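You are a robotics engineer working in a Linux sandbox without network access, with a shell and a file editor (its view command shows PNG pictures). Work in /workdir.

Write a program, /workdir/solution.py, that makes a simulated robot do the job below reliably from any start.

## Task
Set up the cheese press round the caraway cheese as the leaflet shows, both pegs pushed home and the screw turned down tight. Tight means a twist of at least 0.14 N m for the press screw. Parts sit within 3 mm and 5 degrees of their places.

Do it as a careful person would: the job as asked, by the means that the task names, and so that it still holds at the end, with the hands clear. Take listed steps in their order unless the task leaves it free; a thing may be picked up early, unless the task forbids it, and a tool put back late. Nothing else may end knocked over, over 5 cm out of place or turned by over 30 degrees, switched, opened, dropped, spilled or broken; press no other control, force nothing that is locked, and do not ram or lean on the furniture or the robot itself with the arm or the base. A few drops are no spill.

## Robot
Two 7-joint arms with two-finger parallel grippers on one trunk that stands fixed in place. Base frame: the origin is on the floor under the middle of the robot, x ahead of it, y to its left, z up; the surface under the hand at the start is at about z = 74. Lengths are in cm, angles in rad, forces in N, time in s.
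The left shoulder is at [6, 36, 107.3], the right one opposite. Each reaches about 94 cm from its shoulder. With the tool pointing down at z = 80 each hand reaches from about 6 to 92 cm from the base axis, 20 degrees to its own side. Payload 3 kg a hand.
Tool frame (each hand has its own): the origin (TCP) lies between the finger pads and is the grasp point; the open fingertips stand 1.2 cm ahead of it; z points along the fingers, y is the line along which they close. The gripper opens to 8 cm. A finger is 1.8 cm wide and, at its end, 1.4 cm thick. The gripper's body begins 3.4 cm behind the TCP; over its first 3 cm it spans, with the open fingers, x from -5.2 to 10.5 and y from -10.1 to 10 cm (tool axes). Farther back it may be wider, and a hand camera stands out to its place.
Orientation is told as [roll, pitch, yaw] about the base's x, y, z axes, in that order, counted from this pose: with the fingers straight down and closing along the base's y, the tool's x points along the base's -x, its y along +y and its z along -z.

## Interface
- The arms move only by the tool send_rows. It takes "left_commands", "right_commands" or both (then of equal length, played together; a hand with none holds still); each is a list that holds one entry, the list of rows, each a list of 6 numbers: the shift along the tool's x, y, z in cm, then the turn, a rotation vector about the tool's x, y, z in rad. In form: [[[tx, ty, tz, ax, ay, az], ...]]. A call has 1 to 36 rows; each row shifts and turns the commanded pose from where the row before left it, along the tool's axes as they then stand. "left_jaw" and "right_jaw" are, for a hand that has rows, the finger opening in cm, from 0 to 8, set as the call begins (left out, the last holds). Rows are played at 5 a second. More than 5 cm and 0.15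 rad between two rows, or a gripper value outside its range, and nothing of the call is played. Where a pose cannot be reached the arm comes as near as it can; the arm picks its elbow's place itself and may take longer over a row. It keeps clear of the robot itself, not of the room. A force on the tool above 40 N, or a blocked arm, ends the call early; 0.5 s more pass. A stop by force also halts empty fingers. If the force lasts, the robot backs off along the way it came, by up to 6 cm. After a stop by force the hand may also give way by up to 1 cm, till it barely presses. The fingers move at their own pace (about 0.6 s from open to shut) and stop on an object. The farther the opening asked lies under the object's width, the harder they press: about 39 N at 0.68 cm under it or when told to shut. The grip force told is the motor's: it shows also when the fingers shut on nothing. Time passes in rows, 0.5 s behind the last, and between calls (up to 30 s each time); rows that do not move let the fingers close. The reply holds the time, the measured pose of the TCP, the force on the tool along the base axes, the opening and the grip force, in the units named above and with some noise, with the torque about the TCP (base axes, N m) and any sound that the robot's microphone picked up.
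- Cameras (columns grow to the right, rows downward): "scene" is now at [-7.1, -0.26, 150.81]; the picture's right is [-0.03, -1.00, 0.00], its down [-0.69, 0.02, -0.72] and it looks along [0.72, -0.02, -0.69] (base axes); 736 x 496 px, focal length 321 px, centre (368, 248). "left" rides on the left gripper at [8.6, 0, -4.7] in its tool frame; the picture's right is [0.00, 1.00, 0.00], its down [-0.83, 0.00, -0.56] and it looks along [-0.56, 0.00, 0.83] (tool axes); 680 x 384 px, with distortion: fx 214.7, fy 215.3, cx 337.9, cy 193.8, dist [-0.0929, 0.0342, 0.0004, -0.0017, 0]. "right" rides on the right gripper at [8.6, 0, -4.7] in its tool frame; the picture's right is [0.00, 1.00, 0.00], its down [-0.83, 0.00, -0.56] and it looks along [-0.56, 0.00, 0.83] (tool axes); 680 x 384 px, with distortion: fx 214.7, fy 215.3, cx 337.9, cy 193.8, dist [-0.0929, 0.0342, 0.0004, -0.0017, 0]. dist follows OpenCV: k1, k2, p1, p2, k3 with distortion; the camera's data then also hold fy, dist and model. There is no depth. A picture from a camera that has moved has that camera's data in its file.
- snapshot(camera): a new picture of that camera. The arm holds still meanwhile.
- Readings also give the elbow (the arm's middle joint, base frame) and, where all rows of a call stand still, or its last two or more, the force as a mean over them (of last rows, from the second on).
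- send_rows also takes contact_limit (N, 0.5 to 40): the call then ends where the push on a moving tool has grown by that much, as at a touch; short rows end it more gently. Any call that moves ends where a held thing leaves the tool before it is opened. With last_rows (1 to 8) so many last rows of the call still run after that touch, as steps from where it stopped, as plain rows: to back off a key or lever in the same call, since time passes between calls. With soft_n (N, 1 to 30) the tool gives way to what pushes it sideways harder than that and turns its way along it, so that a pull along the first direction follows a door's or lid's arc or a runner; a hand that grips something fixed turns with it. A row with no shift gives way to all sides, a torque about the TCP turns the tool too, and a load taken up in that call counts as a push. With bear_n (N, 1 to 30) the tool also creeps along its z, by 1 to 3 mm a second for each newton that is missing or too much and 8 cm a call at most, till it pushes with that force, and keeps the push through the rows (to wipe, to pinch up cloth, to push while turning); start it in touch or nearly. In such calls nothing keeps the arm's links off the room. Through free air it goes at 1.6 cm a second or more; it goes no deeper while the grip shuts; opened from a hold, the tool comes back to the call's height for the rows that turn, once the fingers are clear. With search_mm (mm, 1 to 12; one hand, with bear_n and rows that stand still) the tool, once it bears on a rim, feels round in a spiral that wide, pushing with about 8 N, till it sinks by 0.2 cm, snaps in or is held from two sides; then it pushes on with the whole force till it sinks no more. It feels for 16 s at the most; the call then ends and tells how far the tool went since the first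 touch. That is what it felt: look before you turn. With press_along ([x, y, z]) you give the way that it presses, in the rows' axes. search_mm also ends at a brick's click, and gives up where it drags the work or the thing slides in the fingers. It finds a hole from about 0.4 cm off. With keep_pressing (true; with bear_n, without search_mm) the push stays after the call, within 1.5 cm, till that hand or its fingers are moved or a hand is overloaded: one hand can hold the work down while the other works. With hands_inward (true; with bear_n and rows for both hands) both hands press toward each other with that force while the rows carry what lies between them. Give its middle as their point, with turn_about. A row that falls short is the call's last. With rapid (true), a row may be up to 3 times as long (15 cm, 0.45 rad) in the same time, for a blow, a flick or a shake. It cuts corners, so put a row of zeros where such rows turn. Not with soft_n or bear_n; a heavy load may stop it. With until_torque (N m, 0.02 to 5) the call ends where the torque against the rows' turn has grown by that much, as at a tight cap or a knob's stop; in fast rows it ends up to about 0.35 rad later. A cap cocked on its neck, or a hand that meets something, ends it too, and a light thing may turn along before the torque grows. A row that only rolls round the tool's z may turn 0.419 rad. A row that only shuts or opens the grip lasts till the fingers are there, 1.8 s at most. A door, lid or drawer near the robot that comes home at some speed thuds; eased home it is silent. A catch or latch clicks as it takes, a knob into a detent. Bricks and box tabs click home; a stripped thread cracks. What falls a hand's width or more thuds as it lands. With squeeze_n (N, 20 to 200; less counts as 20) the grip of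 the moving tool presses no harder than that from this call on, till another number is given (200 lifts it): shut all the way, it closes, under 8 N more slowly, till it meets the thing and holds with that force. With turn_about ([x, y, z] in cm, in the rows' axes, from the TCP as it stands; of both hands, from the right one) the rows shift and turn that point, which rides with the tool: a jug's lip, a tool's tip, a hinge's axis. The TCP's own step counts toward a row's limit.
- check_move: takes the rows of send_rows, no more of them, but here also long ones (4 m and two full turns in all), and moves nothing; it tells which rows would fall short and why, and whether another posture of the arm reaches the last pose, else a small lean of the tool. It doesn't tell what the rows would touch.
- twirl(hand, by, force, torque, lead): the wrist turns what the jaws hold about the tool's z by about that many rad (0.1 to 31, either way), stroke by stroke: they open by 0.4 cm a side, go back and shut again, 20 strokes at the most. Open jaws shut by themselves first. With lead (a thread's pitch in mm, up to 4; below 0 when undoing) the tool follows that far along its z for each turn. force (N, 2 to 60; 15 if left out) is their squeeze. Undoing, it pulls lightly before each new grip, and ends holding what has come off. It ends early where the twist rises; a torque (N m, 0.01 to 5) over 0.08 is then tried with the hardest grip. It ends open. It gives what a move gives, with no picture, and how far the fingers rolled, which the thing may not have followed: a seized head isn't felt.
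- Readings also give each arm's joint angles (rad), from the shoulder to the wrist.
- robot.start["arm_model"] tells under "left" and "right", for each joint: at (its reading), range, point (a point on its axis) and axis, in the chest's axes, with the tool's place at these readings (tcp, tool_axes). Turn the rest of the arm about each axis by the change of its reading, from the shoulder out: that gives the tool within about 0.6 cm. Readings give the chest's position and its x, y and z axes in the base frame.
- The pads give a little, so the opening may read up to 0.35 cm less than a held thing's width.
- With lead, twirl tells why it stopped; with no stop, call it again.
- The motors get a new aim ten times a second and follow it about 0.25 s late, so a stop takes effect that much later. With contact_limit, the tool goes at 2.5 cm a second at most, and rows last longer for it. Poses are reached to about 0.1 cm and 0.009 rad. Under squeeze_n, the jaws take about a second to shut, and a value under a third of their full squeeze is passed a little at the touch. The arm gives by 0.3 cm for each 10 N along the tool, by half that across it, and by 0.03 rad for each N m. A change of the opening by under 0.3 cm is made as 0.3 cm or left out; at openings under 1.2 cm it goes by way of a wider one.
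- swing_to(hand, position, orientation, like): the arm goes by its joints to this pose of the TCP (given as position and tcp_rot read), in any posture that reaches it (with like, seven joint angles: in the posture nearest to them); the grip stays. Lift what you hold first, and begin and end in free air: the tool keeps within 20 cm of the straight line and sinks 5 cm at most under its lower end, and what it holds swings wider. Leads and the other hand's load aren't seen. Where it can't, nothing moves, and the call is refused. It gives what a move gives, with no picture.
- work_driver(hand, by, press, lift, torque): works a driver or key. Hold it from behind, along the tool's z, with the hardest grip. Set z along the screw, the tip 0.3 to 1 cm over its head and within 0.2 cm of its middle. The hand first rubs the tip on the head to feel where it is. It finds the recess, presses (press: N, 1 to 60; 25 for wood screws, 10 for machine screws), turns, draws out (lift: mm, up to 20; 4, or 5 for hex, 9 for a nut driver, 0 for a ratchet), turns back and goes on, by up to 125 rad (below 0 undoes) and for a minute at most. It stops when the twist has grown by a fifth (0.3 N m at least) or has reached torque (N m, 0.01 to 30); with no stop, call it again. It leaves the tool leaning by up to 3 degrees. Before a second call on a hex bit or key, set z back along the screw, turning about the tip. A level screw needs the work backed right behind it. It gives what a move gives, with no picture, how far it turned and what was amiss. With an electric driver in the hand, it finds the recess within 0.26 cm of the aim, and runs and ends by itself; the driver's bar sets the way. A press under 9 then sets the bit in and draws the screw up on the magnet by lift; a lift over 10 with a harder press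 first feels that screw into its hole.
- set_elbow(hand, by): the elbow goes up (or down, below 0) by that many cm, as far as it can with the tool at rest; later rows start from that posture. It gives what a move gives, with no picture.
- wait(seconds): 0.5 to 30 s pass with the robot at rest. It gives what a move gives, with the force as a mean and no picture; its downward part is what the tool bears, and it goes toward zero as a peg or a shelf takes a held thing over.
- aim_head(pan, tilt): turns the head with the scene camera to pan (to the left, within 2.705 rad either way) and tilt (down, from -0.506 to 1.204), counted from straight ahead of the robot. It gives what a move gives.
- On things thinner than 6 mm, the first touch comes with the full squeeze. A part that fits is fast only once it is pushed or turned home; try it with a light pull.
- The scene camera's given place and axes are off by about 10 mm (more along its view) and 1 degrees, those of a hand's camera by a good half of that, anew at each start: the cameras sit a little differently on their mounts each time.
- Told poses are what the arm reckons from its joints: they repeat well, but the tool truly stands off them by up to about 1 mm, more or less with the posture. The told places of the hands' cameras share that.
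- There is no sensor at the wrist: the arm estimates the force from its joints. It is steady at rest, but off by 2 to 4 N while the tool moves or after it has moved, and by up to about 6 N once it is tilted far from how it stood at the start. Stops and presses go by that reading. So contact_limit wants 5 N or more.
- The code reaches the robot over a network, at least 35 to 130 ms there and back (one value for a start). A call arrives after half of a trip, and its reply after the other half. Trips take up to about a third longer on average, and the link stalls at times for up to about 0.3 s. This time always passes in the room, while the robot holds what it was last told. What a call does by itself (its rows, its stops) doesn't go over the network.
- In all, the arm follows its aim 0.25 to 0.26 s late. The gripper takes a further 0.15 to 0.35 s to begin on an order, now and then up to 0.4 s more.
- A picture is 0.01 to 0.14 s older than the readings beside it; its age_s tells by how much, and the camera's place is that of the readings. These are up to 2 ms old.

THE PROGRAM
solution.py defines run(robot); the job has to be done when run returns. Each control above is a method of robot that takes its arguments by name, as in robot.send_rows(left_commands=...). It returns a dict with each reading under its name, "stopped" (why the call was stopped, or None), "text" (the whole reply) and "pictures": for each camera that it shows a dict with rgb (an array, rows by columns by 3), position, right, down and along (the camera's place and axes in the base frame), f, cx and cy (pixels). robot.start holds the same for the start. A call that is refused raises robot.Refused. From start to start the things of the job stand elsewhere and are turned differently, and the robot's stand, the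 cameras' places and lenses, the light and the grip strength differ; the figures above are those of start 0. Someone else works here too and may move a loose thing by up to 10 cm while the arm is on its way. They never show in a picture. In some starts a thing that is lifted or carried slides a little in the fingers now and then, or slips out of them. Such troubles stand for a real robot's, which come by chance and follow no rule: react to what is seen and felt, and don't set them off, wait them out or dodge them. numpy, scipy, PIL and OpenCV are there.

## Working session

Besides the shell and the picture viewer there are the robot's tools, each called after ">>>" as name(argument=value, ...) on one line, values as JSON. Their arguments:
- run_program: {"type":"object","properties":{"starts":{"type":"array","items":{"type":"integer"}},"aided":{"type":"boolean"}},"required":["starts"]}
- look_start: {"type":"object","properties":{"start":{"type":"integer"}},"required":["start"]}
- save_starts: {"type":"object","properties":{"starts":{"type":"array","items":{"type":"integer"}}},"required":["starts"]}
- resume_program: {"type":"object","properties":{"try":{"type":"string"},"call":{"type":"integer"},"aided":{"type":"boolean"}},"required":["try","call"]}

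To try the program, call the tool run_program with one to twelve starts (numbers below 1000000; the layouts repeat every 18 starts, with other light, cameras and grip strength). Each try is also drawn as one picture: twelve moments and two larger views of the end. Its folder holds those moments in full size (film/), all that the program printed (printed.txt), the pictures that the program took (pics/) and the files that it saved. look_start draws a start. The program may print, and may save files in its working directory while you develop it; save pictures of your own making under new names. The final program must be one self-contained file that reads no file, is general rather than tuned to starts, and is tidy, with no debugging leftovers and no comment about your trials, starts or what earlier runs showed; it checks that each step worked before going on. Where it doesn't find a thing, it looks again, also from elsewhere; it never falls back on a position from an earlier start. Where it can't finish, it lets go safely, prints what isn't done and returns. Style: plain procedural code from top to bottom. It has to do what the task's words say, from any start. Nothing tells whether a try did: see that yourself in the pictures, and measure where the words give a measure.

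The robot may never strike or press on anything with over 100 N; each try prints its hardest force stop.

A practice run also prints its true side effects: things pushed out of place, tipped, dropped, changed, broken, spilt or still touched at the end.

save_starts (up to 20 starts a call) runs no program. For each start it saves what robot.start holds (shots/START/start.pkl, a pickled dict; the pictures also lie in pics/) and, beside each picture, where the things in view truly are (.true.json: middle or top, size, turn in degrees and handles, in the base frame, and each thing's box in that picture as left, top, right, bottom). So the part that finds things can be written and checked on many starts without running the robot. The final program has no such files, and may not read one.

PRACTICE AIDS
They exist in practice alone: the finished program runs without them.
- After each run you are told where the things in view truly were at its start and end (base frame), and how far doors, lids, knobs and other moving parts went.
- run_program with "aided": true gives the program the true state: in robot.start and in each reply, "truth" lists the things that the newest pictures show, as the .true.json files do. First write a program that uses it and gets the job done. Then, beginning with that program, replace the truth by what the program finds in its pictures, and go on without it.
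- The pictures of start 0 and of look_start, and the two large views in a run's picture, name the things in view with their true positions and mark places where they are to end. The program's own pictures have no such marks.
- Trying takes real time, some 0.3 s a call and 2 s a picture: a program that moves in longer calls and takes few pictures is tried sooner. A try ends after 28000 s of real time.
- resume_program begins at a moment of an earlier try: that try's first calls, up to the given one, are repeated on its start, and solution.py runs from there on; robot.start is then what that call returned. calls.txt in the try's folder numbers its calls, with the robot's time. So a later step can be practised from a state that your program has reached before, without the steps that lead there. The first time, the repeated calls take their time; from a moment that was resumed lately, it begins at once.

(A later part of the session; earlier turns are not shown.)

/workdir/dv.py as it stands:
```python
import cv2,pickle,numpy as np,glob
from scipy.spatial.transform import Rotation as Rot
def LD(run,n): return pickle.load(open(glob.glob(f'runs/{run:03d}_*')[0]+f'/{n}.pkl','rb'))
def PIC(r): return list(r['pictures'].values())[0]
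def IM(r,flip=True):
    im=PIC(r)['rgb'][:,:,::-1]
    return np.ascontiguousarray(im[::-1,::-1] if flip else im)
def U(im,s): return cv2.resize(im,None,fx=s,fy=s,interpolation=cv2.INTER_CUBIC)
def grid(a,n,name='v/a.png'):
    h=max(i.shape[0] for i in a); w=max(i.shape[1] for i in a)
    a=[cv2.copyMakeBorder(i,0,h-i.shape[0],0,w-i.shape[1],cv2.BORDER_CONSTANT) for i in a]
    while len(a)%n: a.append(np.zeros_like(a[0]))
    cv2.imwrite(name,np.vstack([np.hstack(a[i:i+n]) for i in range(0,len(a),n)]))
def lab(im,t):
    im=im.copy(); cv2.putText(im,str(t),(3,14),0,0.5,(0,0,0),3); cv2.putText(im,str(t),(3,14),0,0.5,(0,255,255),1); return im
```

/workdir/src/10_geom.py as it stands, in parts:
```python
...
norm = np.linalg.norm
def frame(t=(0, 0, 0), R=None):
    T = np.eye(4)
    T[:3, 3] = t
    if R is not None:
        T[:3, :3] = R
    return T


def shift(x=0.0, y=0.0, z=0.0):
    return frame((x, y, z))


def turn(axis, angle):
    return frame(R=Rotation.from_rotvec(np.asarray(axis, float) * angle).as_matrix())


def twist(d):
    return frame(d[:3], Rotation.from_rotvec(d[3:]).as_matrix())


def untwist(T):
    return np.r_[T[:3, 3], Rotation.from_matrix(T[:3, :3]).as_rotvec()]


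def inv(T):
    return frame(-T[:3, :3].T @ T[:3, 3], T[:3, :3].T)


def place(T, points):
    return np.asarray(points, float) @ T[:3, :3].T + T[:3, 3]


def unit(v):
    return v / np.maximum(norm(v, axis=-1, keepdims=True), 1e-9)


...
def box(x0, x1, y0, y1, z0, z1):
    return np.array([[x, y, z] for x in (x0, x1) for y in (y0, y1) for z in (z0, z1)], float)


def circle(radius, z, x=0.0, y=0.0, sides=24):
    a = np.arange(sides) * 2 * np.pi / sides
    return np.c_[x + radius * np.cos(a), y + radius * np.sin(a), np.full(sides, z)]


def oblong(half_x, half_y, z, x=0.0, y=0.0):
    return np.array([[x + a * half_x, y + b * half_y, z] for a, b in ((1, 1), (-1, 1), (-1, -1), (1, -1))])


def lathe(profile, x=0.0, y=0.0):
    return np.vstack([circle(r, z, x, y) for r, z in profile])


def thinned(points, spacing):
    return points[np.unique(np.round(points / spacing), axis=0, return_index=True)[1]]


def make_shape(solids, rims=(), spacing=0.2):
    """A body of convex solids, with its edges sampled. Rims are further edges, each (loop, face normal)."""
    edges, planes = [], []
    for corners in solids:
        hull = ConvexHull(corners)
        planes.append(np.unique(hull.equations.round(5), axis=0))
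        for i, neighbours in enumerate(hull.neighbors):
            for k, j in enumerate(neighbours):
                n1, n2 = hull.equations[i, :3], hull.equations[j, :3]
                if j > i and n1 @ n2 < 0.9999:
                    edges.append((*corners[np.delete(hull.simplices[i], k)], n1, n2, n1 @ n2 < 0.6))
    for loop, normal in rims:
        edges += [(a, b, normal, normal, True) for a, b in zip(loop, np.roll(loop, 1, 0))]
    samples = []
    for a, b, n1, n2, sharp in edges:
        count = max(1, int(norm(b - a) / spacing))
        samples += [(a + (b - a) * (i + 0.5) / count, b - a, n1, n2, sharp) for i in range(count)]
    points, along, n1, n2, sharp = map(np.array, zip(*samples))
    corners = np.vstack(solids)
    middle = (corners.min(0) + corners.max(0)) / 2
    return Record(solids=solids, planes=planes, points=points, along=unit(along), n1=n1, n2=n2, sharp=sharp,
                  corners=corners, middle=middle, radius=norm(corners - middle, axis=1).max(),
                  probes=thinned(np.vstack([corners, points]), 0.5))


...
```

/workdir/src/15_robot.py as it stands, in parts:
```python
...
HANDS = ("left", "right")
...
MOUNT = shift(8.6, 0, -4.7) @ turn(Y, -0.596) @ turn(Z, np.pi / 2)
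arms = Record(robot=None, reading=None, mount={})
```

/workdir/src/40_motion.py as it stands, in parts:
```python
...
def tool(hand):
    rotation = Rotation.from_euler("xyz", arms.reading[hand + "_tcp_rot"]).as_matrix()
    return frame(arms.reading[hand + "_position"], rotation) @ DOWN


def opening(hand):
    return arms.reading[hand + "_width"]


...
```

>>> run_program(starts=[9,10,11,12,13,14,15,16,17], aided=true)

```text
start 9: the program ran to its end; ended at 48 s after 36 calls; force stops 0; side effects: none; picture: runs/013_start9/film.png
truly, at the start (base frame, cm): whey cup middle [76.3, -32.8, 75.5], turned 26.0 degrees; drain board middle [61.4, 29.5, 76.6], turned -90.0 degrees; press post middle [78.0, -10.5, 81.7], turned -90.0 degrees; press post middle [78.0, -17.0, 81.7], turned -90.0 degrees; caraway cheese middle [70.0, -13.0, 76.9], turned -90.0 degrees; pressing board middle [78.5, 29.5, 76.6], turned -90.0 degrees; press crossbar middle [71.0, 29.5, 76.9], turned -90.0 degrees; press peg middle [60.5, -11.0, 76.8], turned -90.0 degrees; press peg middle [60.5, -18.0, 76.8], turned -90.0 degrees; press screw middle [80.8, -21.6, 77.8], turned 158.0 degrees; cheese press base middle [66.9, 6.0, 78.2], turned -90.0 degrees; dark work board middle [69.0, 6.0, 75.9], turned -90.0 degrees
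truly, at the end (base frame, cm): whey cup middle [76.3, -32.8, 75.5], turned 26.0 degrees; drain board middle [61.4, 29.5, 76.6], turned -90.0 degrees; press post middle [78.0, -10.5, 81.7], turned -90.0 degrees; press post middle [78.0, -17.0, 81.7], turned -90.0 degrees; caraway cheese middle [70.0, -13.0, 76.9], turned -90.0 degrees; pressing board middle [78.5, 29.5, 76.6], turned -90.0 degrees; press crossbar middle [71.0, 29.5, 76.9], turned -90.0 degrees; press peg middle [60.5, -11.0, 76.8], turned -90.0 degrees; press peg middle [60.5, -18.0, 76.8], turned -90.0 degrees; press screw middle [80.8, -21.6, 77.8], turned 158.0 degrees

start 10: the program ran to its end; ended at 51 s after 36 calls; force stops 0; side effects: none; picture: runs/013_start10/film.png
truly, at the start (base frame, cm): whey cup middle [82.9, -36.4, 75.5], turned 54.0 degrees; drain board middle [66.4, 24.5, 76.6], turned -90.0 degrees; press post middle [83.0, -15.5, 81.7], turned -90.0 degrees; press post middle [83.0, -22.0, 81.7], turned -90.0 degrees; caraway cheese middle [75.0, -18.0, 76.9], turned -90.0 degrees; pressing board middle [83.5, 24.5, 76.6], turned -90.0 degrees; press crossbar middle [76.0, 24.5, 76.9], turned -90.0 degrees; press peg middle [65.5, -16.0, 76.8], turned -90.0 degrees; press peg middle [65.5, -23.0, 76.8], turned -90.0 degrees; press screw middle [74.4, -37.0, 75.3], turned 38.0 degrees; cheese press base middle [71.9, 1.0, 78.2], turned -90.0 degrees; dark work board middle [74.0, 1.0, 75.9], turned -90.0 degrees
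truly, at the end (base frame, cm): whey cup middle [82.9, -36.4, 75.5], turned 54.0 degrees; drain board middle [66.4, 24.5, 76.6], turned -90.0 degrees; press post middle [83.0, -15.5, 81.7], turned -90.0 degrees; press post middle [83.0, -22.0, 81.7], turned -90.0 degrees; caraway cheese middle [75.0, -18.0, 76.9], turned -90.0 degrees; pressing board middle [83.5, 24.5, 76.6], turned -90.0 degrees; press crossbar middle [76.0, 24.5, 76.9], turned -90.0 degrees; press peg middle [65.5, -16.0, 76.8], turned -90.0 degrees; press peg middle [65.5, -23.0, 76.8], turned -90.0 degrees; press screw middle [74.4, -37.0, 75.3], turned 38.0 degrees
truly, parts that move: work kitchen light switch turns from 0 (shut) to 14 (open) degrees: 14 at the start, 14 to 14 on the way, 14 at the end; hall light switch turns from 0 (shut) to 14 (open) degrees: 14 at the start, 14 to 14 on the way, 14 at the end

start 11: the program ran to its end; ended at 48 s after 36 calls; force stops 0; side effects: none; picture: runs/013_start11/film.png
truly, at the start (base frame, cm): whey cup middle [65.0, -18.0, 76.7], turned -90.0 degrees; drain board middle [56.4, 34.5, 76.6], turned -90.0 degrees; press post middle [73.0, -5.5, 81.7], turned -90.0 degrees; press post middle [73.0, -12.0, 81.7], turned -90.0 degrees; caraway cheese middle [65.0, -8.0, 76.9], turned -90.0 degrees; pressing board middle [73.5, 34.5, 76.6], turned -90.0 degrees; press crossbar middle [66.0, 34.5, 76.9], turned -90.0 degrees; press peg middle [55.5, -6.0, 76.8], turned -90.0 degrees; press peg middle [55.5, -13.0, 76.8], turned -90.0 degrees; press screw middle [70.7, -28.0, 75.3], turned 95.0 degrees; cheese press base middle [61.9, 11.0, 78.2], turned -90.0 degrees; dark work board middle [64.0, 11.0, 75.9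], turned -90.0 degrees
truly, at the end (base frame, cm): whey cup middle [65.0, -18.0, 76.7], turned -90.0 degrees; drain board middle [56.4, 34.5, 76.6], turned -90.0 degrees; press post middle [73.0, -5.5, 81.7], turned -90.0 degrees; press post middle [73.0, -12.0, 81.7], turned -90.0 degrees; caraway cheese middle [65.0, -8.0, 76.9], turned -90.0 degrees; pressing board middle [73.5, 34.5, 76.6], turned -90.0 degrees; press crossbar middle [66.0, 34.5, 76.9], turned -90.0 degrees; press peg middle [55.5, -6.0, 76.8], turned -90.0 degrees; press peg middle [55.5, -13.0, 76.8], turned -90.0 degrees; press screw middle [70.7, -28.0, 75.3], turned 95.0 degrees; cheese press base middle [61.9, 11.0, 78.2], turned -90.0 degrees
truly, parts that move: work kitchen light switch turns from 0 (shut) to 14 (open) degrees: 14 at the start, 14 to 14 on the way, 14 at the end

start 12: the program ran to its end; ended at 48 s after 36 calls; force stops 0; side effects: none; picture: runs/013_start12/film.png
truly, at the start (base frame, cm): whey cup middle [65.0, -28.0, 76.7], turned -90.0 degrees; drain board middle [56.4, 24.5, 76.6], turned -90.0 degrees; press post middle [73.0, -15.5, 81.7], turned -90.0 degrees; press post middle [73.0, -22.0, 81.7], turned -90.0 degrees; caraway cheese middle [65.0, -18.0, 76.9], turned -90.0 degrees; pressing board middle [73.5, 24.5, 76.6], turned -90.0 degrees; press crossbar middle [66.0, 24.5, 76.9], turned -90.0 degrees; press peg middle [55.5, -16.0, 76.8], turned -90.0 degrees; press peg middle [55.5, -23.0, 76.8], turned -90.0 degrees; press screw middle [73.0, -29.0, 77.8], turned 0.0 degrees; cheese press base middle [61.9, 1.0, 78.2], turned -90.0 degrees; dark work board middle [64.0, 1.0, 75.9], turned -90.0 degrees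; cheese press leaflet middle [90.3, -9.1, 87.3], turned -92.0 degrees
truly, at the end (base frame, cm): whey cup middle [65.0, -28.0, 76.7], turned -90.0 degrees; drain board middle [56.4, 24.5, 76.6], turned -90.0 degrees; press post middle [73.0, -15.5, 81.7], turned -90.0 degrees; press post middle [73.0, -22.0, 81.7], turned -90.0 degrees; caraway cheese middle [65.0, -18.0, 76.9], turned -90.0 degrees; pressing board middle [73.5, 24.5, 76.6], turned -90.0 degrees; press crossbar middle [66.0, 24.5, 76.9], turned -90.0 degrees; press peg middle [55.5, -16.0, 76.8], turned -90.0 degrees; press peg middle [55.5, -23.0, 76.8], turned -90.0 degrees; press screw middle [73.0, -29.0, 77.8], turned 0.0 degrees

start 13: the program ran to its end; ended at 48 s after 36 calls; force stops 0; side effects: none; picture: runs/013_start13/film.png
truly, at the start (base frame, cm): whey cup middle [70.0, -18.0, 76.7], turned -90.0 degrees; drain board middle [61.4, 34.5, 76.6], turned -90.0 degrees; press post middle [78.0, -5.5, 81.7], turned -90.0 degrees; press post middle [78.0, -12.0, 81.7], turned -90.0 degrees; caraway cheese middle [70.0, -8.0, 76.9], turned -90.0 degrees; pressing board middle [78.5, 34.5, 76.6], turned -90.0 degrees; press crossbar middle [71.0, 34.5, 76.9], turned -90.0 degrees; press peg middle [60.5, -6.0, 76.8], turned -90.0 degrees; press peg middle [60.5, -13.0, 76.8], turned -90.0 degrees; press screw middle [75.5, -26.0, 75.3], turned -64.0 degrees; cheese press base middle [66.9, 11.0, 78.2], turned -90.0 degrees; dark work board middle [69.0, 11.0, 75.9], turned -90.0 degrees
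truly, at the end (base frame, cm): whey cup middle [70.0, -18.0, 76.7], turned -90.0 degrees; drain board middle [61.4, 34.5, 76.6], turned -90.0 degrees; press post middle [78.0, -5.5, 81.7], turned -90.0 degrees; press post middle [78.0, -12.0, 81.7], turned -90.0 degrees; caraway cheese middle [70.0, -8.0, 76.9], turned -90.0 degrees; pressing board middle [78.5, 34.5, 76.6], turned -90.0 degrees; press crossbar middle [71.0, 34.5, 76.9], turned -90.0 degrees; press peg middle [60.5, -6.0, 76.8], turned -90.0 degrees; press peg middle [60.5, -13.0, 76.8], turned -90.0 degrees; press screw middle [75.5, -26.0, 75.3], turned -64.0 degrees
truly, parts that move: work kitchen light switch turns from 0 (shut) to 14 (open) degrees: 14 at the start, 14 to 14 on the way, 14 at the end; hall light switch turns from 0 (shut) to 14 (open) degrees: 14 at the start, 14 to 14 on the way, 14 at the end

start 14: the program ran to its end; ended at 51 s after 36 calls; force stops 0; side effects: none; picture: runs/013_start14/film.png
truly, at the start (base frame, cm): whey cup middle [67.2, -38.0, 75.5], turned -105.0 degrees; drain board middle [56.4, 24.5, 76.6], turned -90.0 degrees; press post middle [73.0, -15.5, 81.7], turned -90.0 degrees; press post middle [73.0, -22.0, 81.7], turned -90.0 degrees; caraway cheese middle [65.0, -18.0, 76.9], turned -90.0 degrees; pressing board middle [73.5, 24.5, 76.6], turned -90.0 degrees; press crossbar middle [66.0, 24.5, 76.9], turned -90.0 degrees; press peg middle [55.5, -16.0, 76.8], turned -90.0 degrees; press peg middle [55.5, -23.0, 76.8], turned -90.0 degrees; press screw middle [65.2, -28.0, 76.5], turned -107.0 degrees; cheese press base middle [61.9, 1.0, 78.2], turned -90.0 degrees; dark work board middle [64.0, 1.0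, 75.9], turned -90.0 degrees; cheese press leaflet middle [90.9, -17.1, 87.3], turned -89.0 degrees
truly, at the end (base frame, cm): whey cup middle [67.2, -38.0, 75.5], turned -105.0 degrees; drain board middle [56.4, 24.5, 76.6], turned -90.0 degrees; press post middle [73.0, -15.5, 81.7], turned -90.0 degrees; press post middle [73.0, -22.0, 81.7], turned -90.0 degrees; caraway cheese middle [65.0, -18.0, 76.9], turned -90.0 degrees; pressing board middle [73.5, 24.5, 76.6], turned -90.0 degrees; press crossbar middle [66.0, 24.5, 76.9], turned -90.0 degrees; press peg middle [55.5, -16.0, 76.8], turned -90.0 degrees; press peg middle [55.5, -23.0, 76.8], turned -90.0 degrees; press screw middle [65.2, -28.0, 76.5], turned -107.0 degrees

start 15: the program ran to its end; ended at 50 s after 36 calls; force stops 0; side effects: none; picture: runs/013_start15/film.png
truly, at the start (base frame, cm): whey cup middle [75.0, -23.0, 76.7], turned -90.0 degrees; drain board middle [66.4, 29.5, 76.6], turned -90.0 degrees; press post middle [83.0, -10.5, 81.7], turned -90.0 degrees; press post middle [83.0, -17.0, 81.7], turned -90.0 degrees; caraway cheese middle [75.0, -13.0, 76.9], turned -90.0 degrees; pressing board middle [83.5, 29.5, 76.6], turned -90.0 degrees; press crossbar middle [76.0, 29.5, 76.9], turned -90.0 degrees; press peg middle [65.5, -11.0, 76.8], turned -90.0 degrees; press peg middle [65.5, -18.0, 76.8], turned -90.0 degrees; press screw middle [81.0, -31.7, 75.3], turned -65.0 degrees; cheese press base middle [71.9, 6.0, 78.2], turned -90.0 degrees; dark work board middle [74.0, 6.0, 75.9], turned -90.0 degrees
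truly, at the end (base frame, cm): whey cup middle [75.0, -23.0, 76.7], turned -90.0 degrees; drain board middle [66.4, 29.5, 76.6], turned -90.0 degrees; press post middle [83.0, -10.5, 81.7], turned -90.0 degrees; press post middle [83.0, -17.0, 81.7], turned -90.0 degrees; caraway cheese middle [75.0, -13.0, 76.9], turned -90.0 degrees; pressing board middle [83.5, 29.5, 76.6], turned -90.0 degrees; press crossbar middle [76.0, 29.5, 76.9], turned -90.0 degrees; press peg middle [65.5, -11.0, 76.8], turned -90.0 degrees; press peg middle [65.5, -18.0, 76.8], turned -90.0 degrees; press screw middle [81.0, -31.7, 75.3], turned -65.0 degrees
truly, parts that move: work kitchen light switch turns from 0 (shut) to 14 (open) degrees: 14 at the start, 14 to 14 on the way, 14 at the end; hall light switch turns from 0 (shut) to 14 (open) degrees: 14 at the start, 14 to 14 on the way, 14 at the end

start 16: the program ran to its end; ended at 52 s after 36 calls; force stops 0; side effects: none; picture: runs/013_start16/film.png
truly, at the start (base frame, cm): whey cup middle [70.0, -23.0, 76.7], turned -90.0 degrees; drain board middle [61.4, 29.5, 76.6], turned -90.0 degrees; press post middle [78.0, -10.5, 81.7], turned -90.0 degrees; press post middle [78.0, -17.0, 81.7], turned -90.0 degrees; caraway cheese middle [70.0, -13.0, 76.9], turned -90.0 degrees; pressing board middle [78.5, 29.5, 76.6], turned -90.0 degrees; press crossbar middle [71.0, 29.5, 76.9], turned -90.0 degrees; press peg middle [60.5, -11.0, 76.8], turned -90.0 degrees; press peg middle [60.5, -18.0, 76.8], turned -90.0 degrees; press screw middle [76.0, -29.7, 76.1], turned 35.0 degrees; cheese press base middle [66.9, 6.0, 78.2], turned -90.0 degrees; dark work board middle [69.0, 6.0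, 75.9], turned -90.0 degrees
truly, at the end (base frame, cm): whey cup middle [70.0, -23.0, 76.7], turned -90.0 degrees; drain board middle [61.4, 29.5, 76.6], turned -90.0 degrees; press post middle [78.0, -10.5, 81.7], turned -90.0 degrees; press post middle [78.0, -17.0, 81.7], turned -90.0 degrees; caraway cheese middle [70.0, -13.0, 76.9], turned -90.0 degrees; pressing board middle [78.5, 29.5, 76.6], turned -90.0 degrees; press crossbar middle [71.0, 29.5, 76.9], turned -90.0 degrees; press peg middle [60.5, -11.0, 76.8], turned -90.0 degrees; press peg middle [60.5, -18.0, 76.8], turned -90.0 degrees; press screw middle [76.0, -29.7, 76.1], turned 35.0 degrees

start 17: the program ran to its end; ended at 49 s after 36 calls; force stops 0; side effects: none; picture: runs/013_start17/film.png
truly, at the start (base frame, cm): whey cup middle [70.3, -26.8, 75.5], turned -160.0 degrees; drain board middle [56.4, 34.5, 76.6], turned -90.0 degrees; press post middle [73.0, -5.5, 81.7], turned -90.0 degrees; press post middle [73.0, -12.0, 81.7], turned -90.0 degrees; caraway cheese middle [65.0, -8.0, 76.9], turned -90.0 degrees; pressing board middle [73.5, 34.5, 76.6], turned -90.0 degrees; press crossbar middle [66.0, 34.5, 76.9], turned -90.0 degrees; press peg middle [55.5, -6.0, 76.8], turned -90.0 degrees; press peg middle [55.5, -13.0, 76.8], turned -90.0 degrees; press screw middle [73.0, -19.0, 77.8], turned 0.0 degrees; cheese press base middle [61.9, 11.0, 78.2], turned -90.0 degrees; dark work board middle [64.0, 11.0, 75.9], turned -90.0 degrees
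truly, at the end (base frame, cm): whey cup middle [70.3, -26.8, 75.5], turned -160.0 degrees; drain board middle [56.4, 34.5, 76.6], turned -90.0 degrees; press post middle [73.0, -5.5, 81.7], turned -90.0 degrees; press post middle [73.0, -12.0, 81.7], turned -90.0 degrees; caraway cheese middle [65.0, -8.0, 76.9], turned -90.0 degrees; pressing board middle [73.5, 34.5, 76.6], turned -90.0 degrees; press crossbar middle [66.0, 34.5, 76.9], turned -90.0 degrees; press peg middle [55.5, -6.0, 76.8], turned -90.0 degrees; press peg middle [55.5, -13.0, 76.8], turned -90.0 degrees; press screw middle [73.0, -19.0, 77.8], turned 0.0 degrees; cheese press base middle [61.9, 11.0, 78.2], turned -90.0 degrees
truly, parts that move: work kitchen light switch turns from 0 (shut) to 14 (open) degrees: 14 at the start, 14 to 14 on the way, 14 at the end; hall light switch turns from 0 (shut) to 14 (open) degrees: 14 at the start, 14 to 14 on the way, 14 at the end
```

```bash
cd /workdir && ls runs | tail -20 | tr '\n' ' '
```

```text
010_start12 011_start12 012_start0 012_start1 012_start2 012_start3 012_start4 012_start5 012_start6 012_start7 012_start8 013_start10 013_start11 013_start12 013_start13 013_start14 013_start15 013_start16 013_start17 013_start9 
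```

```bash
cd /workdir
cat > sv.py <<'E'
# development only: load the recorded surveys
import pickle,glob,cv2,numpy as np
from dv import U,grid,lab
def SV(s):
    L=pickle.load(open(glob.glob(f'runs/01[23]_start{s}/survey.pkl')[0],'rb'))
    for e in L: e['pic']['rgb']=cv2.imdecode(e['pic']['png'],1)
    return L
def TR(L):
    d={}
    for e in L:
        for t in e['truth']: d[(t['name'],tuple(t['centre']))]=t
    return list(d.values())
def show(rgb): return np.ascontiguousarray(rgb[::-1,::-1,::-1])
E
python - <<'E'
from sv import *
a=[]
for s in (0,2,3,5,13,16):
    L=SV(s); a+=[lab(show(L[i]['pic']['rgb']),f'{s}:{i}') for i in (13,14,15)]
grid([cv2.resize(i,None,fx=.85,fy=.85,interpolation=cv2.INTER_AREA) for i in a],3)
E
```

```text
(no output)
```

View /workdir/v/a.png

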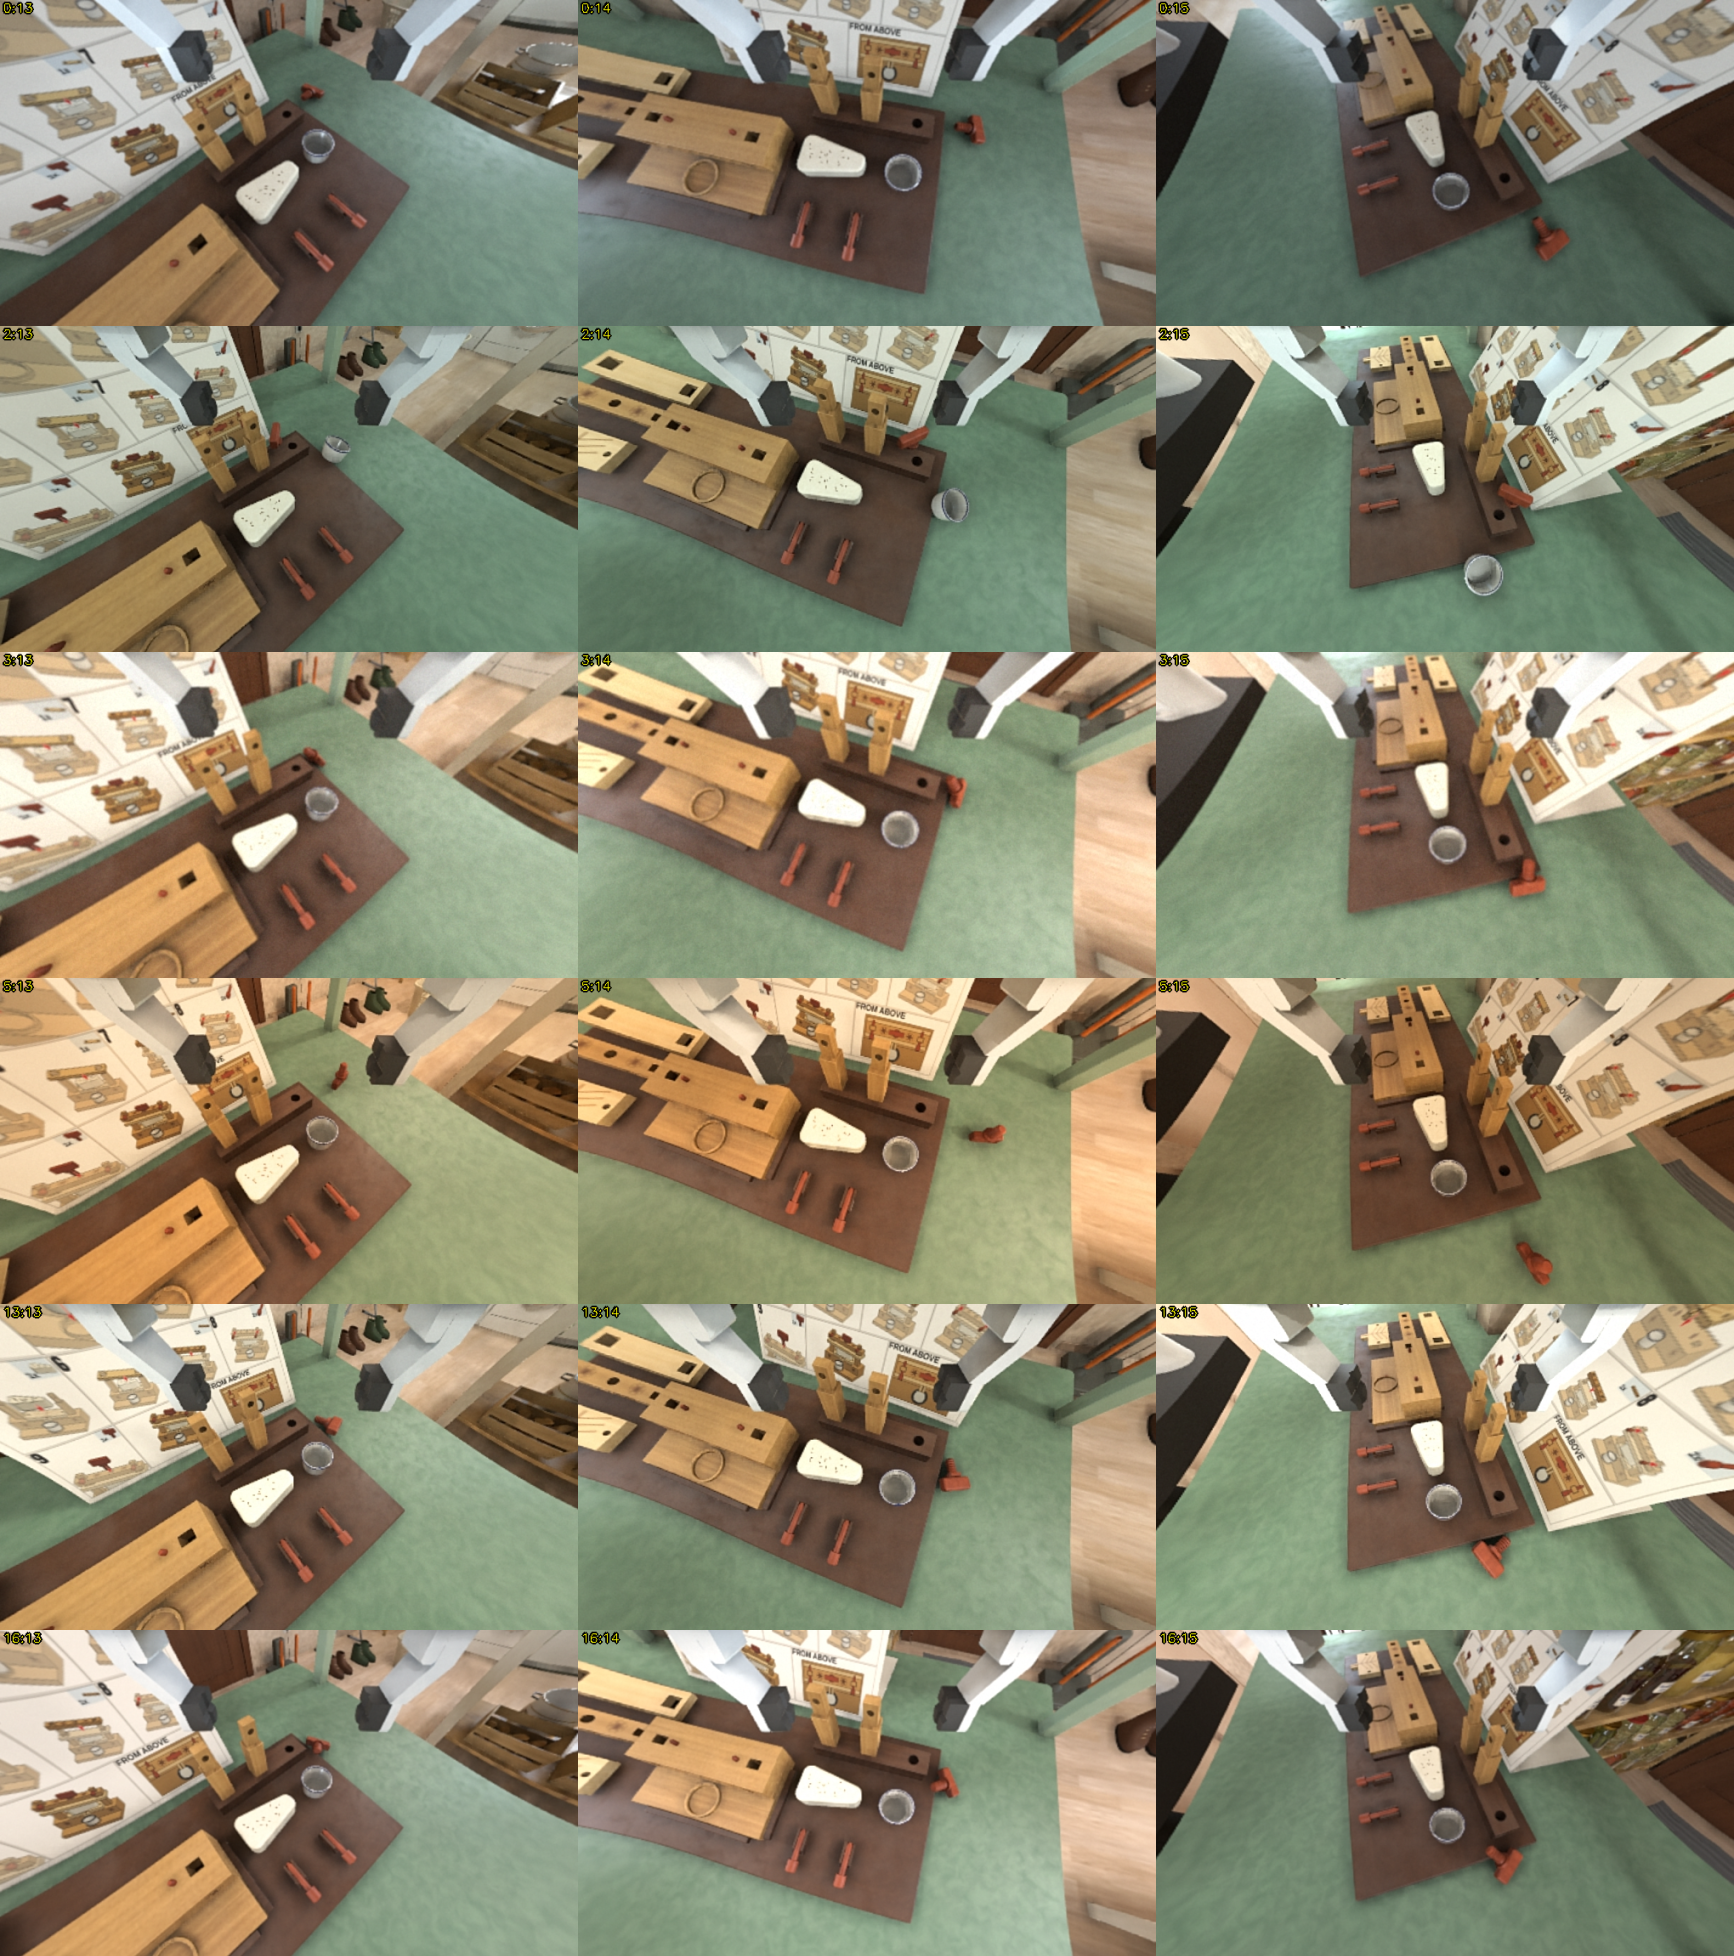

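```bash
cd /workdir && cat > src/20_models.py <<'E'


def rounded(radius, height, edge):
    return [(radius - edge, 0), (radius - 0.3 * edge, 0.3 * edge), (radius, edge), (radius, height - edge),
            (radius - 0.3 * edge, height - 0.3 * edge), (radius - edge, height)]


# Tool frame. A finger's pad lies in y = 0.
FINGER = make_shape([box(-0.95, 0.95, 0, 1.45, -1.0, 1.2),
                     np.vstack([oblong(1.0, 0.7, -0.8, 0, 0.8), oblong(1.2, 1.0, -2.6, 0, 1.7),
                                oblong(1.2, 1.3, -3.5, 0, 1.5)])])
PALM = make_shape([box(-3.2, 3.2, -10.2, 10.2, -10, -3.4), box(-5.3, -3, -1.9, 1.9, -9.3, -5.3),
                   np.vstack([box(3, 11.8, -2.3, 2.3, -10, -7.2), box(9.8, 10.5, -2.3, 2.3, -7, -5.3)]),
                   box(-5, 5, -5, 5, -24, -10)], spacing=0.5)

# Each part's frame has its origin at its lower end; the part goes into its seat along -z.
BASE = make_shape([box(-3.6, 3.58, -11, 11, 0, 5.19), box(-9.79, -3.6, -11, 11, 0, 1.56),
                   *[lathe([(0.35, 5.19), (0.35, 5.75), (0.15, 6.0)], 0, y) for y in (5.2, -5.2)]],
                  [(oblong(0.73, 0.96, 5.19, 0, y), Z) for y in (8, -8)]
                  + [(circle(r, 2.08, -6.73), Z) for r in (2.33, 2.77)])
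CUP = make_shape([lathe([(2.13, 0), (2.51, 3.03)])])
DRAIN = make_shape([box(-2.89, 2.89, -6.2, 6.2, 0, 1.17), box(-4.98, -2.89, -0.99, 0.99, 0, 0.93)],
                   [(circle(0.46, 1.17, 0, y), Z) for y in (5.2, -5.2)])
POST = make_shape([box(-0.63, 0.63, -0.87, 0.87, 0, 2.5), box(-1.17, 1.17, -1.17, 1.17, 2.5, 9.1),
                   box(-0.63, 0.63, -0.87, 0.87, 9.1, 12.78)],
                  [(circle(0.43, s * 0.63, 0, 11.38)[:, [2, 0, 1]], s * X) for s in (1, -1)])
CHEESE = make_shape([np.vstack([lathe(rounded(1.3, 3.4, 0.52), s * x, y)
                                for s in (1, -1) for x, y in ((1.55, 3.4), (0.165, -3.4))])])
LID = make_shape([box(-2.89, 2.89, -10.4, 10.4, 0, 1.17)], [(oblong(1.34, 1.34, 1.17, 0, y), Z) for y in (8, -8)])
BAR = make_shape([box(-1.79, 1.79, -10.4, 10.4, 0, 1.77)],
                 [(oblong(0.74, 0.98, 1.77, 0, y), Z) for y in (8, -8)] + [(circle(0.81, 1.77), Z)])
PEG = make_shape([lathe([(0.145, 0), (0.385, 0.5), (0.385, 4.41)]), lathe([(0.695, 4.41), (0.695, 6)])])
SCREW = make_shape([lathe([(0.7, 0), (0.7, 2.6)]), lathe([(1.19, 2.6), (1.19, 3.2)]),
                    np.vstack([box(-2.5, 2.5, -0.35, 0.35, 3.55, 4.85), box(-2.15, 2.15, -0.7, 0.7, 3.55, 4.85),
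                               box(-2.15, 2.15, -0.35, 0.35, 3.2, 5.2)])])

# The work board with its rack, and the table, in the frame of the base that is held on it.
BOARD = make_shape([box(-15, 13, -35, 35, -1.2, 0), box(6, 10, -32.5, -14, 0, 2.6)], spacing=0.5)
TABLE = make_shape([box(-45, 30, -60, 60, -9, -1.2)], spacing=50)
LEAFLET = make_shape([place(turn(Y, 0.468), box(0, 0.3, -21, 21, 0, 29.7))], spacing=0.5)
E
cat > src/30_vision.py <<'E'


# ---------------------------------------------------------------- pictures and edges


def make_view(hand, picture):
    image = cv2.GaussianBlur(picture["rgb"].astype(np.float32), (0, 0), 0.7)
    return Record(hand=hand, tool=tool(hand), fingers=fingers_at(tool(hand), opening(hand)), image=image,
                  focal=np.array([picture["f"], picture["fy"]]), centre=np.array([picture["cx"], picture["cy"]]),
                  dist=picture["dist"], colours=None)


def fingers_at(T, width):
    return [(FINGER, T @ turn(Z, side) @ shift(y=width / 2)) for side in (0, np.pi)]


def camera(view):
    return view.tool @ arms.mount[view.hand]


def project(view, points):
    """Pixels of points given in the camera's own frame."""
    x, y = np.clip(points[:, :2] / np.maximum(points[:, 2:], 1e-3), -4, 4).T
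    k1, k2, p1, p2, k3 = view.dist
    r2 = x * x + y * y
    gain = 1 + r2 * (k1 + r2 * (k2 + r2 * k3))
    return view.centre + view.focal * np.c_[x * gain + 2 * p1 * x * y + p2 * (r2 + 2 * x * x),
                                            y * gain + p1 * (r2 + 2 * y * y) + 2 * p2 * x * y]


def in_picture(view, pixels):
    return np.all((pixels > 3) & (pixels < np.array(view.image.shape[1::-1]) - 4), axis=1)


def hidden(eye, points, bodies, slack):
    """Which points lie behind or inside one of the bodies, each a (shape, pose) shrunk by slack."""
    covered = np.zeros(len(points), bool)
    for shape, T in bodies:
        local = place(inv(T), points)
        rays = place(inv(T), eye) - local
        nearest = np.clip(((shape.middle - local) * rays).sum(1) / (rays * rays).sum(1), 0, 1)
        near = np.flatnonzero(norm(local + nearest[:, None] * rays - shape.middle, axis=1) < shape.radius - slack)
        for planes in shape.planes if len(near) else ():
            depth = local[near] @ planes[:, :3].T + planes[:, 3] + slack
            rate = rays[near] @ planes[:, :3].T + 1e-9
            enter = np.where(rate < 0, -depth / rate, 0).max(1, initial=0)
            leave = np.where(rate > 0, -depth / rate, 1).min(1, initial=1)
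            covered[near] |= enter < leave
    return covered


def in_sight(view, points, bodies):
    """Which points are in the picture with neither the fingers nor one of the bodies before them."""
    T = camera(view)
    local = place(inv(T), points)
    seen = in_picture(view, project(view, local)) & (local[:, 2] > 2)
    seen[seen] = ~(hidden(T[:3, 3], points[seen], bodies, 0.04) | hidden(T[:3, 3], points[seen], view.fingers, -0.15))
    return seen


def sample(image, pixels):
    pixels = pixels.astype(np.float32)
    return cv2.remap(image, pixels[..., 0], pixels[..., 1], cv2.INTER_LINEAR, borderMode=cv2.BORDER_REPLICATE)


def match_edges(view, shape, T, others, sweep, reach):
    """Pair the visible edge samples with edges in the picture: shifted by up to sweep pixels as a whole,
    and then by up to reach pixels each."""
    to_camera = inv(camera(view)) @ T
    sight = unit(inv(to_camera)[:3, 3] - shape.points)
    f1, f2 = (shape.n1 * sight).sum(1), (shape.n2 * sight).sum(1)
    index = np.flatnonzero((f1 * f2 < 0) | (shape.sharp & (np.minimum(f1, f2) > 0.12)))
    index = index[in_sight(view, place(T, shape.points[index]), [(shape, T), *others])]
    if len(index) < 5:
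        return None
    points = shape.points[index]
    pixels = project(view, place(to_camera, points))
    along = project(view, place(to_camera, points + 0.01 * shape.along[index])) - pixels
    length = np.minimum(100 * norm(along, axis=1) * shape.lengths[index], 4)
    along = unit(along)
    normals = along[:, ::-1] * [1, -1]

    offsets = np.arange(-sweep - reach - 1.5, sweep + reach + 1.6, 0.5)
    line = pixels[:, None] + offsets[:, None] * normals[:, None]
    profile = sum(sample(view.image, line + k * along[:, None]) for k in (-1, 0, 1)) / 3
    slope = norm(profile[:, 2:] - profile[:, :-2], axis=2)
    rows, offsets = np.arange(len(points)), offsets[1:-1]

    shifts = np.mgrid[-sweep:sweep + 1, -sweep:sweep + 1].reshape(2, -1).T
    shifts = shifts[norm(shifts, axis=1) <= sweep]
    votes = np.sqrt(slope)[rows, np.round(2 * (shifts @ normals.T - offsets[0])).astype(int)] @ length
    expected = normals @ shifts[np.argmax(votes * (1 - 0.1 * norm(shifts, axis=1) / (sweep + 1)))]

    away = (offsets[1:-1] - expected[:, None]) / reach
    peak = (slope[:, 1:-1] >= slope[:, :-2]) & (slope[:, 1:-1] >= slope[:, 2:]) & (np.abs(away) <= 1)
    merit = peak * np.sqrt(slope[:, 1:-1]) * np.exp(-0.8 * away ** 2)
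    best = merit.argmax(1) + 1
    before, top, after = slope[rows, best - 1], slope[rows, best], slope[rows, best + 1]
    offset = offsets[best] + 0.25 * np.clip((before - after) / np.minimum(before - 2 * top + after, -1e-6), -2, 2)
    return Record(view=view, points=points, normals=normals, found=pixels + offset[:, None] * normals, offset=offset,
                  length=length, strength=np.clip((top - 3) / 12, 0, 1) * (merit.max(1) > 0))


def fit_pose(shape, T, views, others, spread, stages, mount_spread=0.0):
    """The pose near T that suits the edges in the views. With a mount_spread the cameras' mounts are fitted too.

    The spread tells how far the pose may be off along and about its own axes, at the shape's middle."""
    centre = frame(shape.middle)
    prior = [T @ centre, MOUNT, MOUNT] if mount_spread else [T @ centre]
    stiffness = np.r_[spread, np.tile(mount_spread * np.repeat([1, 0.02], 3), len(prior) - 1)] ** -2.0
    for sweep, reach in stages:
        matches = [m for m in (match_edges(v, shape, T, others, sweep, reach) for v in views) if m]
        for scale in (sweep + reach, reach, reach / 2, reach / 3):
            now = [T @ centre, *(arms.mount[hand] for hand in HANDS)]
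            H = np.diag(stiffness)
            g = stiffness * np.concatenate([untwist(inv(a) @ b) for a, b in zip(prior, now)])
            for m in matches:
                to_camera = inv(camera(m.view)) @ T
                local = place(to_camera, m.points)
                pixels = project(m.view, local)
                misfit = ((pixels - m.found) * m.normals).sum(1)
                rate = np.array([((project(m.view, local + 1e-3 * e) - pixels) * m.normals).sum(1)
                                 for e in (X, Y, Z)]).T / 1e-3
                own = rate @ to_camera[:3, :3]
                J = np.hstack([own, np.cross(m.points - shape.middle, own)]
                              + [np.c_[-rate, np.cross(rate, local)] * (hand == m.view.hand)
                                 for hand in HANDS[:len(prior) - 1]])
                weight = 0.3 * m.strength * m.length / (1 + (misfit / scale) ** 2)
                H += J.T @ (J * weight[:, None])
                g += J.T @ (weight * misfit)
            step = -np.linalg.solve(H, g).reshape(-1, 6)
            T = T @ centre @ twist(step[0]) @ inv(centre)
            for hand, d in zip(HANDS, step[1:]):
                arms.mount[hand] = arms.mount[hand] @ twist(d)
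    return T
E
python - <<'E'
import re
s=open('src/10_geom.py').read()
s=s.replace("""(a + (b - a) * (i + 0.5) / count, b - a, n1, n2, sharp)""","""(a + (b - a) * (i + 0.5) / count, (b - a) / count, n1, n2, sharp)""")
s=s.replace("""    return Record(solids=solids, planes=planes, points=points, along=unit(along), n1=n1, n2=n2, sharp=sharp,
                  corners=corners, middle=middle, radius=norm(corners - middle, axis=1).max(),
                  probes=thinned(np.vstack([corners, points]), 0.5))""","""    return Record(planes=planes, points=points, along=unit(along), lengths=norm(along, axis=1), n1=n1, n2=n2,
                  sharp=sharp, corners=corners, middle=middle, radius=norm(corners - middle, axis=1).max(),
                  probes=thinned(np.vstack([corners, points]), 0.5))""")
open('src/10_geom.py','w').write(s)
E
cat > lib.py <<'E'
# development only: load the program's sources
import glob,time,sys
for _f in sorted(glob.glob('src/[0-9]*.py')): exec(compile(open(_f).read(),_f,'exec'))
from sv import *
def views_of(L):
    V=[]
    for e in L:
        arms.reading=e['reading']; V.append(make_view(e['hand'],e['pic']))
    return V
def true_base(L):
    b=[t for t in TR(L) if 'base' in t['name']][0]['centre']; return shift(b[0]+3.1,b[1],75.2)
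def overlay(v,bodies,s=2,others=(),crop=None):
    im=U(np.ascontiguousarray(np.clip(v.image,0,255).astype(np.uint8)[:,:,::-1]),s); P=[]
    for i,(sh,T) in enumerate(bodies):
        m=match_edges(v,sh,T,[*bodies[:i],*bodies[i+1:],*others],0,1)
        if m:
            px=m.found-m.offset[:,None]*m.normals; P.append(px)
            for q in px: cv2.circle(im,tuple(np.round(((q+.5)*s-.5)*8).astype(int)),4,(255,255,0),-1,cv2.LINE_AA,3)
    if crop:
        c=project(v,place(inv(camera(v))@bodies[0][1],[bodies[0][0].middle]))[0]*s
        im=cv2.getRectSubPix(im,(crop,crop),(float(c[0]),float(c[1])))
    return np.ascontiguousarray(im[::-1,::-1])
E
cat > t_cal.py <<'E'
exec(open('lib.py').read())
out={}
for s in range(18):
    L=SV(s); V=views_of(L); B0=true_base(L); t=time.time()
    arms.mount={h:MOUNT for h in HANDS}
    B=B0@twist(np.array([.6,-.6,0,0,0,.03])); sp=np.array([2,2,2,.003,.003,.1])
    far=[v for v,e in zip(V,L) if e['tag']=='far']; near=[v for v,e in zip(V,L) if e['tag']!='half']
    B=fit_pose(BASE,B,far,[],sp,[(10,3),(3,2)],0.6)
    B=fit_pose(BASE,B,near,[],sp,[(14,3),(6,3),(0,3),(0,2),(0,2)],0.6)
    e=untwist(inv(B0)@B)
    pv=np.array([untwist(inv(B)@fit_pose(BASE,B,[v],[],np.array([1,1,1,.05,.05,.05]),[(0,2)])) for v in near])
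    print(s,e[:3].round(2),e[3:].round(3),'view rms',pv.std(0).round(3),*[untwist(inv(MOUNT)@arms.mount[h]).round(2)[:3] for h in HANDS],round(time.time()-t,1))
    out[s]=(B,dict(arms.mount))
pickle.dump(out,open('v/cal.pkl','wb'))
E
python t_cal.py
```

```text
0 [ 0.03  0.02 -0.02] [ 0.    -0.006 -0.002] view rms [0.083 0.059 0.066 0.004 0.006 0.003] [ 0.34 -0.01 -0.14] [-0.1  -0.42  0.78] 0.5
1 [0.04 0.   0.03] [ 0.001 -0.007 -0.001] view rms [0.066 0.035 0.063 0.003 0.005 0.002] [-0.34 -0.83 -1.2 ] [ 0.19 -0.01  0.53] 0.4
2 [-0.   -0.01 -0.02] [ 0.003 -0.005 -0.004] view rms [0.038 0.06  0.046 0.003 0.005 0.002] [-0.56 -0.38 -0.38] [-0.18 -0.14 -0.4 ] 0.4
3 [ 0.03 -0.03  0.03] [ 0.    -0.002 -0.007] view rms [0.054 0.049 0.04  0.005 0.004 0.003] [-0.34  0.77  1.12] [ 0.34 -0.16  0.59] 0.4
4 [ 0.03 -0.02 -0.03] [ 0.001 -0.008  0.003] view rms [0.085 0.033 0.08  0.004 0.009 0.002] [-0.21  0.15 -0.19] [ 0.45  0.04 -0.03] 0.4
5 [ 0.01 -0.09 -0.02] [ 0.001 -0.003 -0.002] view rms [0.075 0.055 0.088 0.002 0.008 0.002] [-0.54 -0.   -0.72] [0.02 0.61 0.47] 0.4
6 [-0.   -0.02 -0.14] [ 0.002 -0.006 -0.001] view rms [0.069 0.029 0.075 0.003 0.006 0.001] [-0.41 -0.05 -1.17] [ 0.06  0.22 -0.94] 0.4
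7 [ 0.01  0.06 -0.09] [ 0.002 -0.003 -0.001] view rms [0.068 0.085 0.079 0.004 0.006 0.003] [ 0.47 -0.41 -0.38] [-0.09 -0.28 -0.27] 0.4
8 [0.02 0.05 0.01] [-0.    -0.005  0.003] view rms [0.071 0.051 0.06  0.003 0.007 0.003] [ 0.25 -0.15 -0.28] [-0.   -0.23  0.6 ] 0.5
9 [ 0.04  0.05 -0.03] [ 0.001 -0.006 -0.   ] view rms [0.068 0.034 0.057 0.004 0.007 0.002] [-0.04 -0.37  0.52] [-0.11  0.15  0.57] 0.5
10 [ 0.05  0.02 -0.04] [ 0.    -0.008 -0.002] view rms [0.093 0.042 0.078 0.005 0.006 0.001] [ 1.17 -0.6   0.27] [ 0.1  -0.03  0.21] 0.4
11 [-0.01 -0.01 -0.09] [ 0.002 -0.005 -0.004] view rms [0.045 0.053 0.061 0.004 0.006 0.002] [ 0.48  0.08 -0.53] [ 0.06 -0.05  0.71] 0.4
12 [ 0.01 -0.01 -0.01] [ 0.001 -0.004  0.003] view rms [0.037 0.026 0.041 0.002 0.005 0.002] [0.22 0.52 0.74] [0.36 0.55 0.18] 0.4
13 [-0.01  0.01 -0.08] [ 0.001 -0.006 -0.001] view rms [0.077 0.034 0.064 0.003 0.005 0.002] [ 0.43 -0.37  0.01] [-0.31  0.36  0.12] 0.4
14 [ 0.04 -0.03  0.02] [ 0.002 -0.004 -0.003] view rms [0.044 0.016 0.024 0.003 0.005 0.002] [0.41 0.31 1.05] [ 0.25 -0.31 -0.22] 0.4
15 [ 0.05 -0.03 -0.03] [-0.001 -0.008 -0.002] view rms [0.066 0.048 0.063 0.002 0.006 0.002] [0.16 0.02 0.08] [ 0.58 -0.64  0.42] 0.4
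16 [ 0.01  0.02 -0.05] [ 0.    -0.003 -0.003] view rms [0.026 0.023 0.036 0.004 0.004 0.001] [-0.22 -0.63  0.6 ] [-0.15  0.13 -0.33] 0.4
17 [0.   0.02 0.01] [ 0.003 -0.004 -0.004] view rms [0.075 0.069 0.081 0.005 0.005 0.003] [-0.4   0.02  0.87] [ 0.77 -0.24  0.15] 0.5
```

```bash
cd /workdir && python - <<'E'
exec(open('lib.py').read())
C=pickle.load(open('v/cal.pkl','rb'))
s=12; L=SV(s); V=views_of(L); B,arms.mount=C[s]
a=[overlay(V[i],[(BASE,B),(BOARD,B)],3,crop=700)[100:-100] for i in (9,10,11,12)]
grid(a,2)
E
```

```text
(no output)
```

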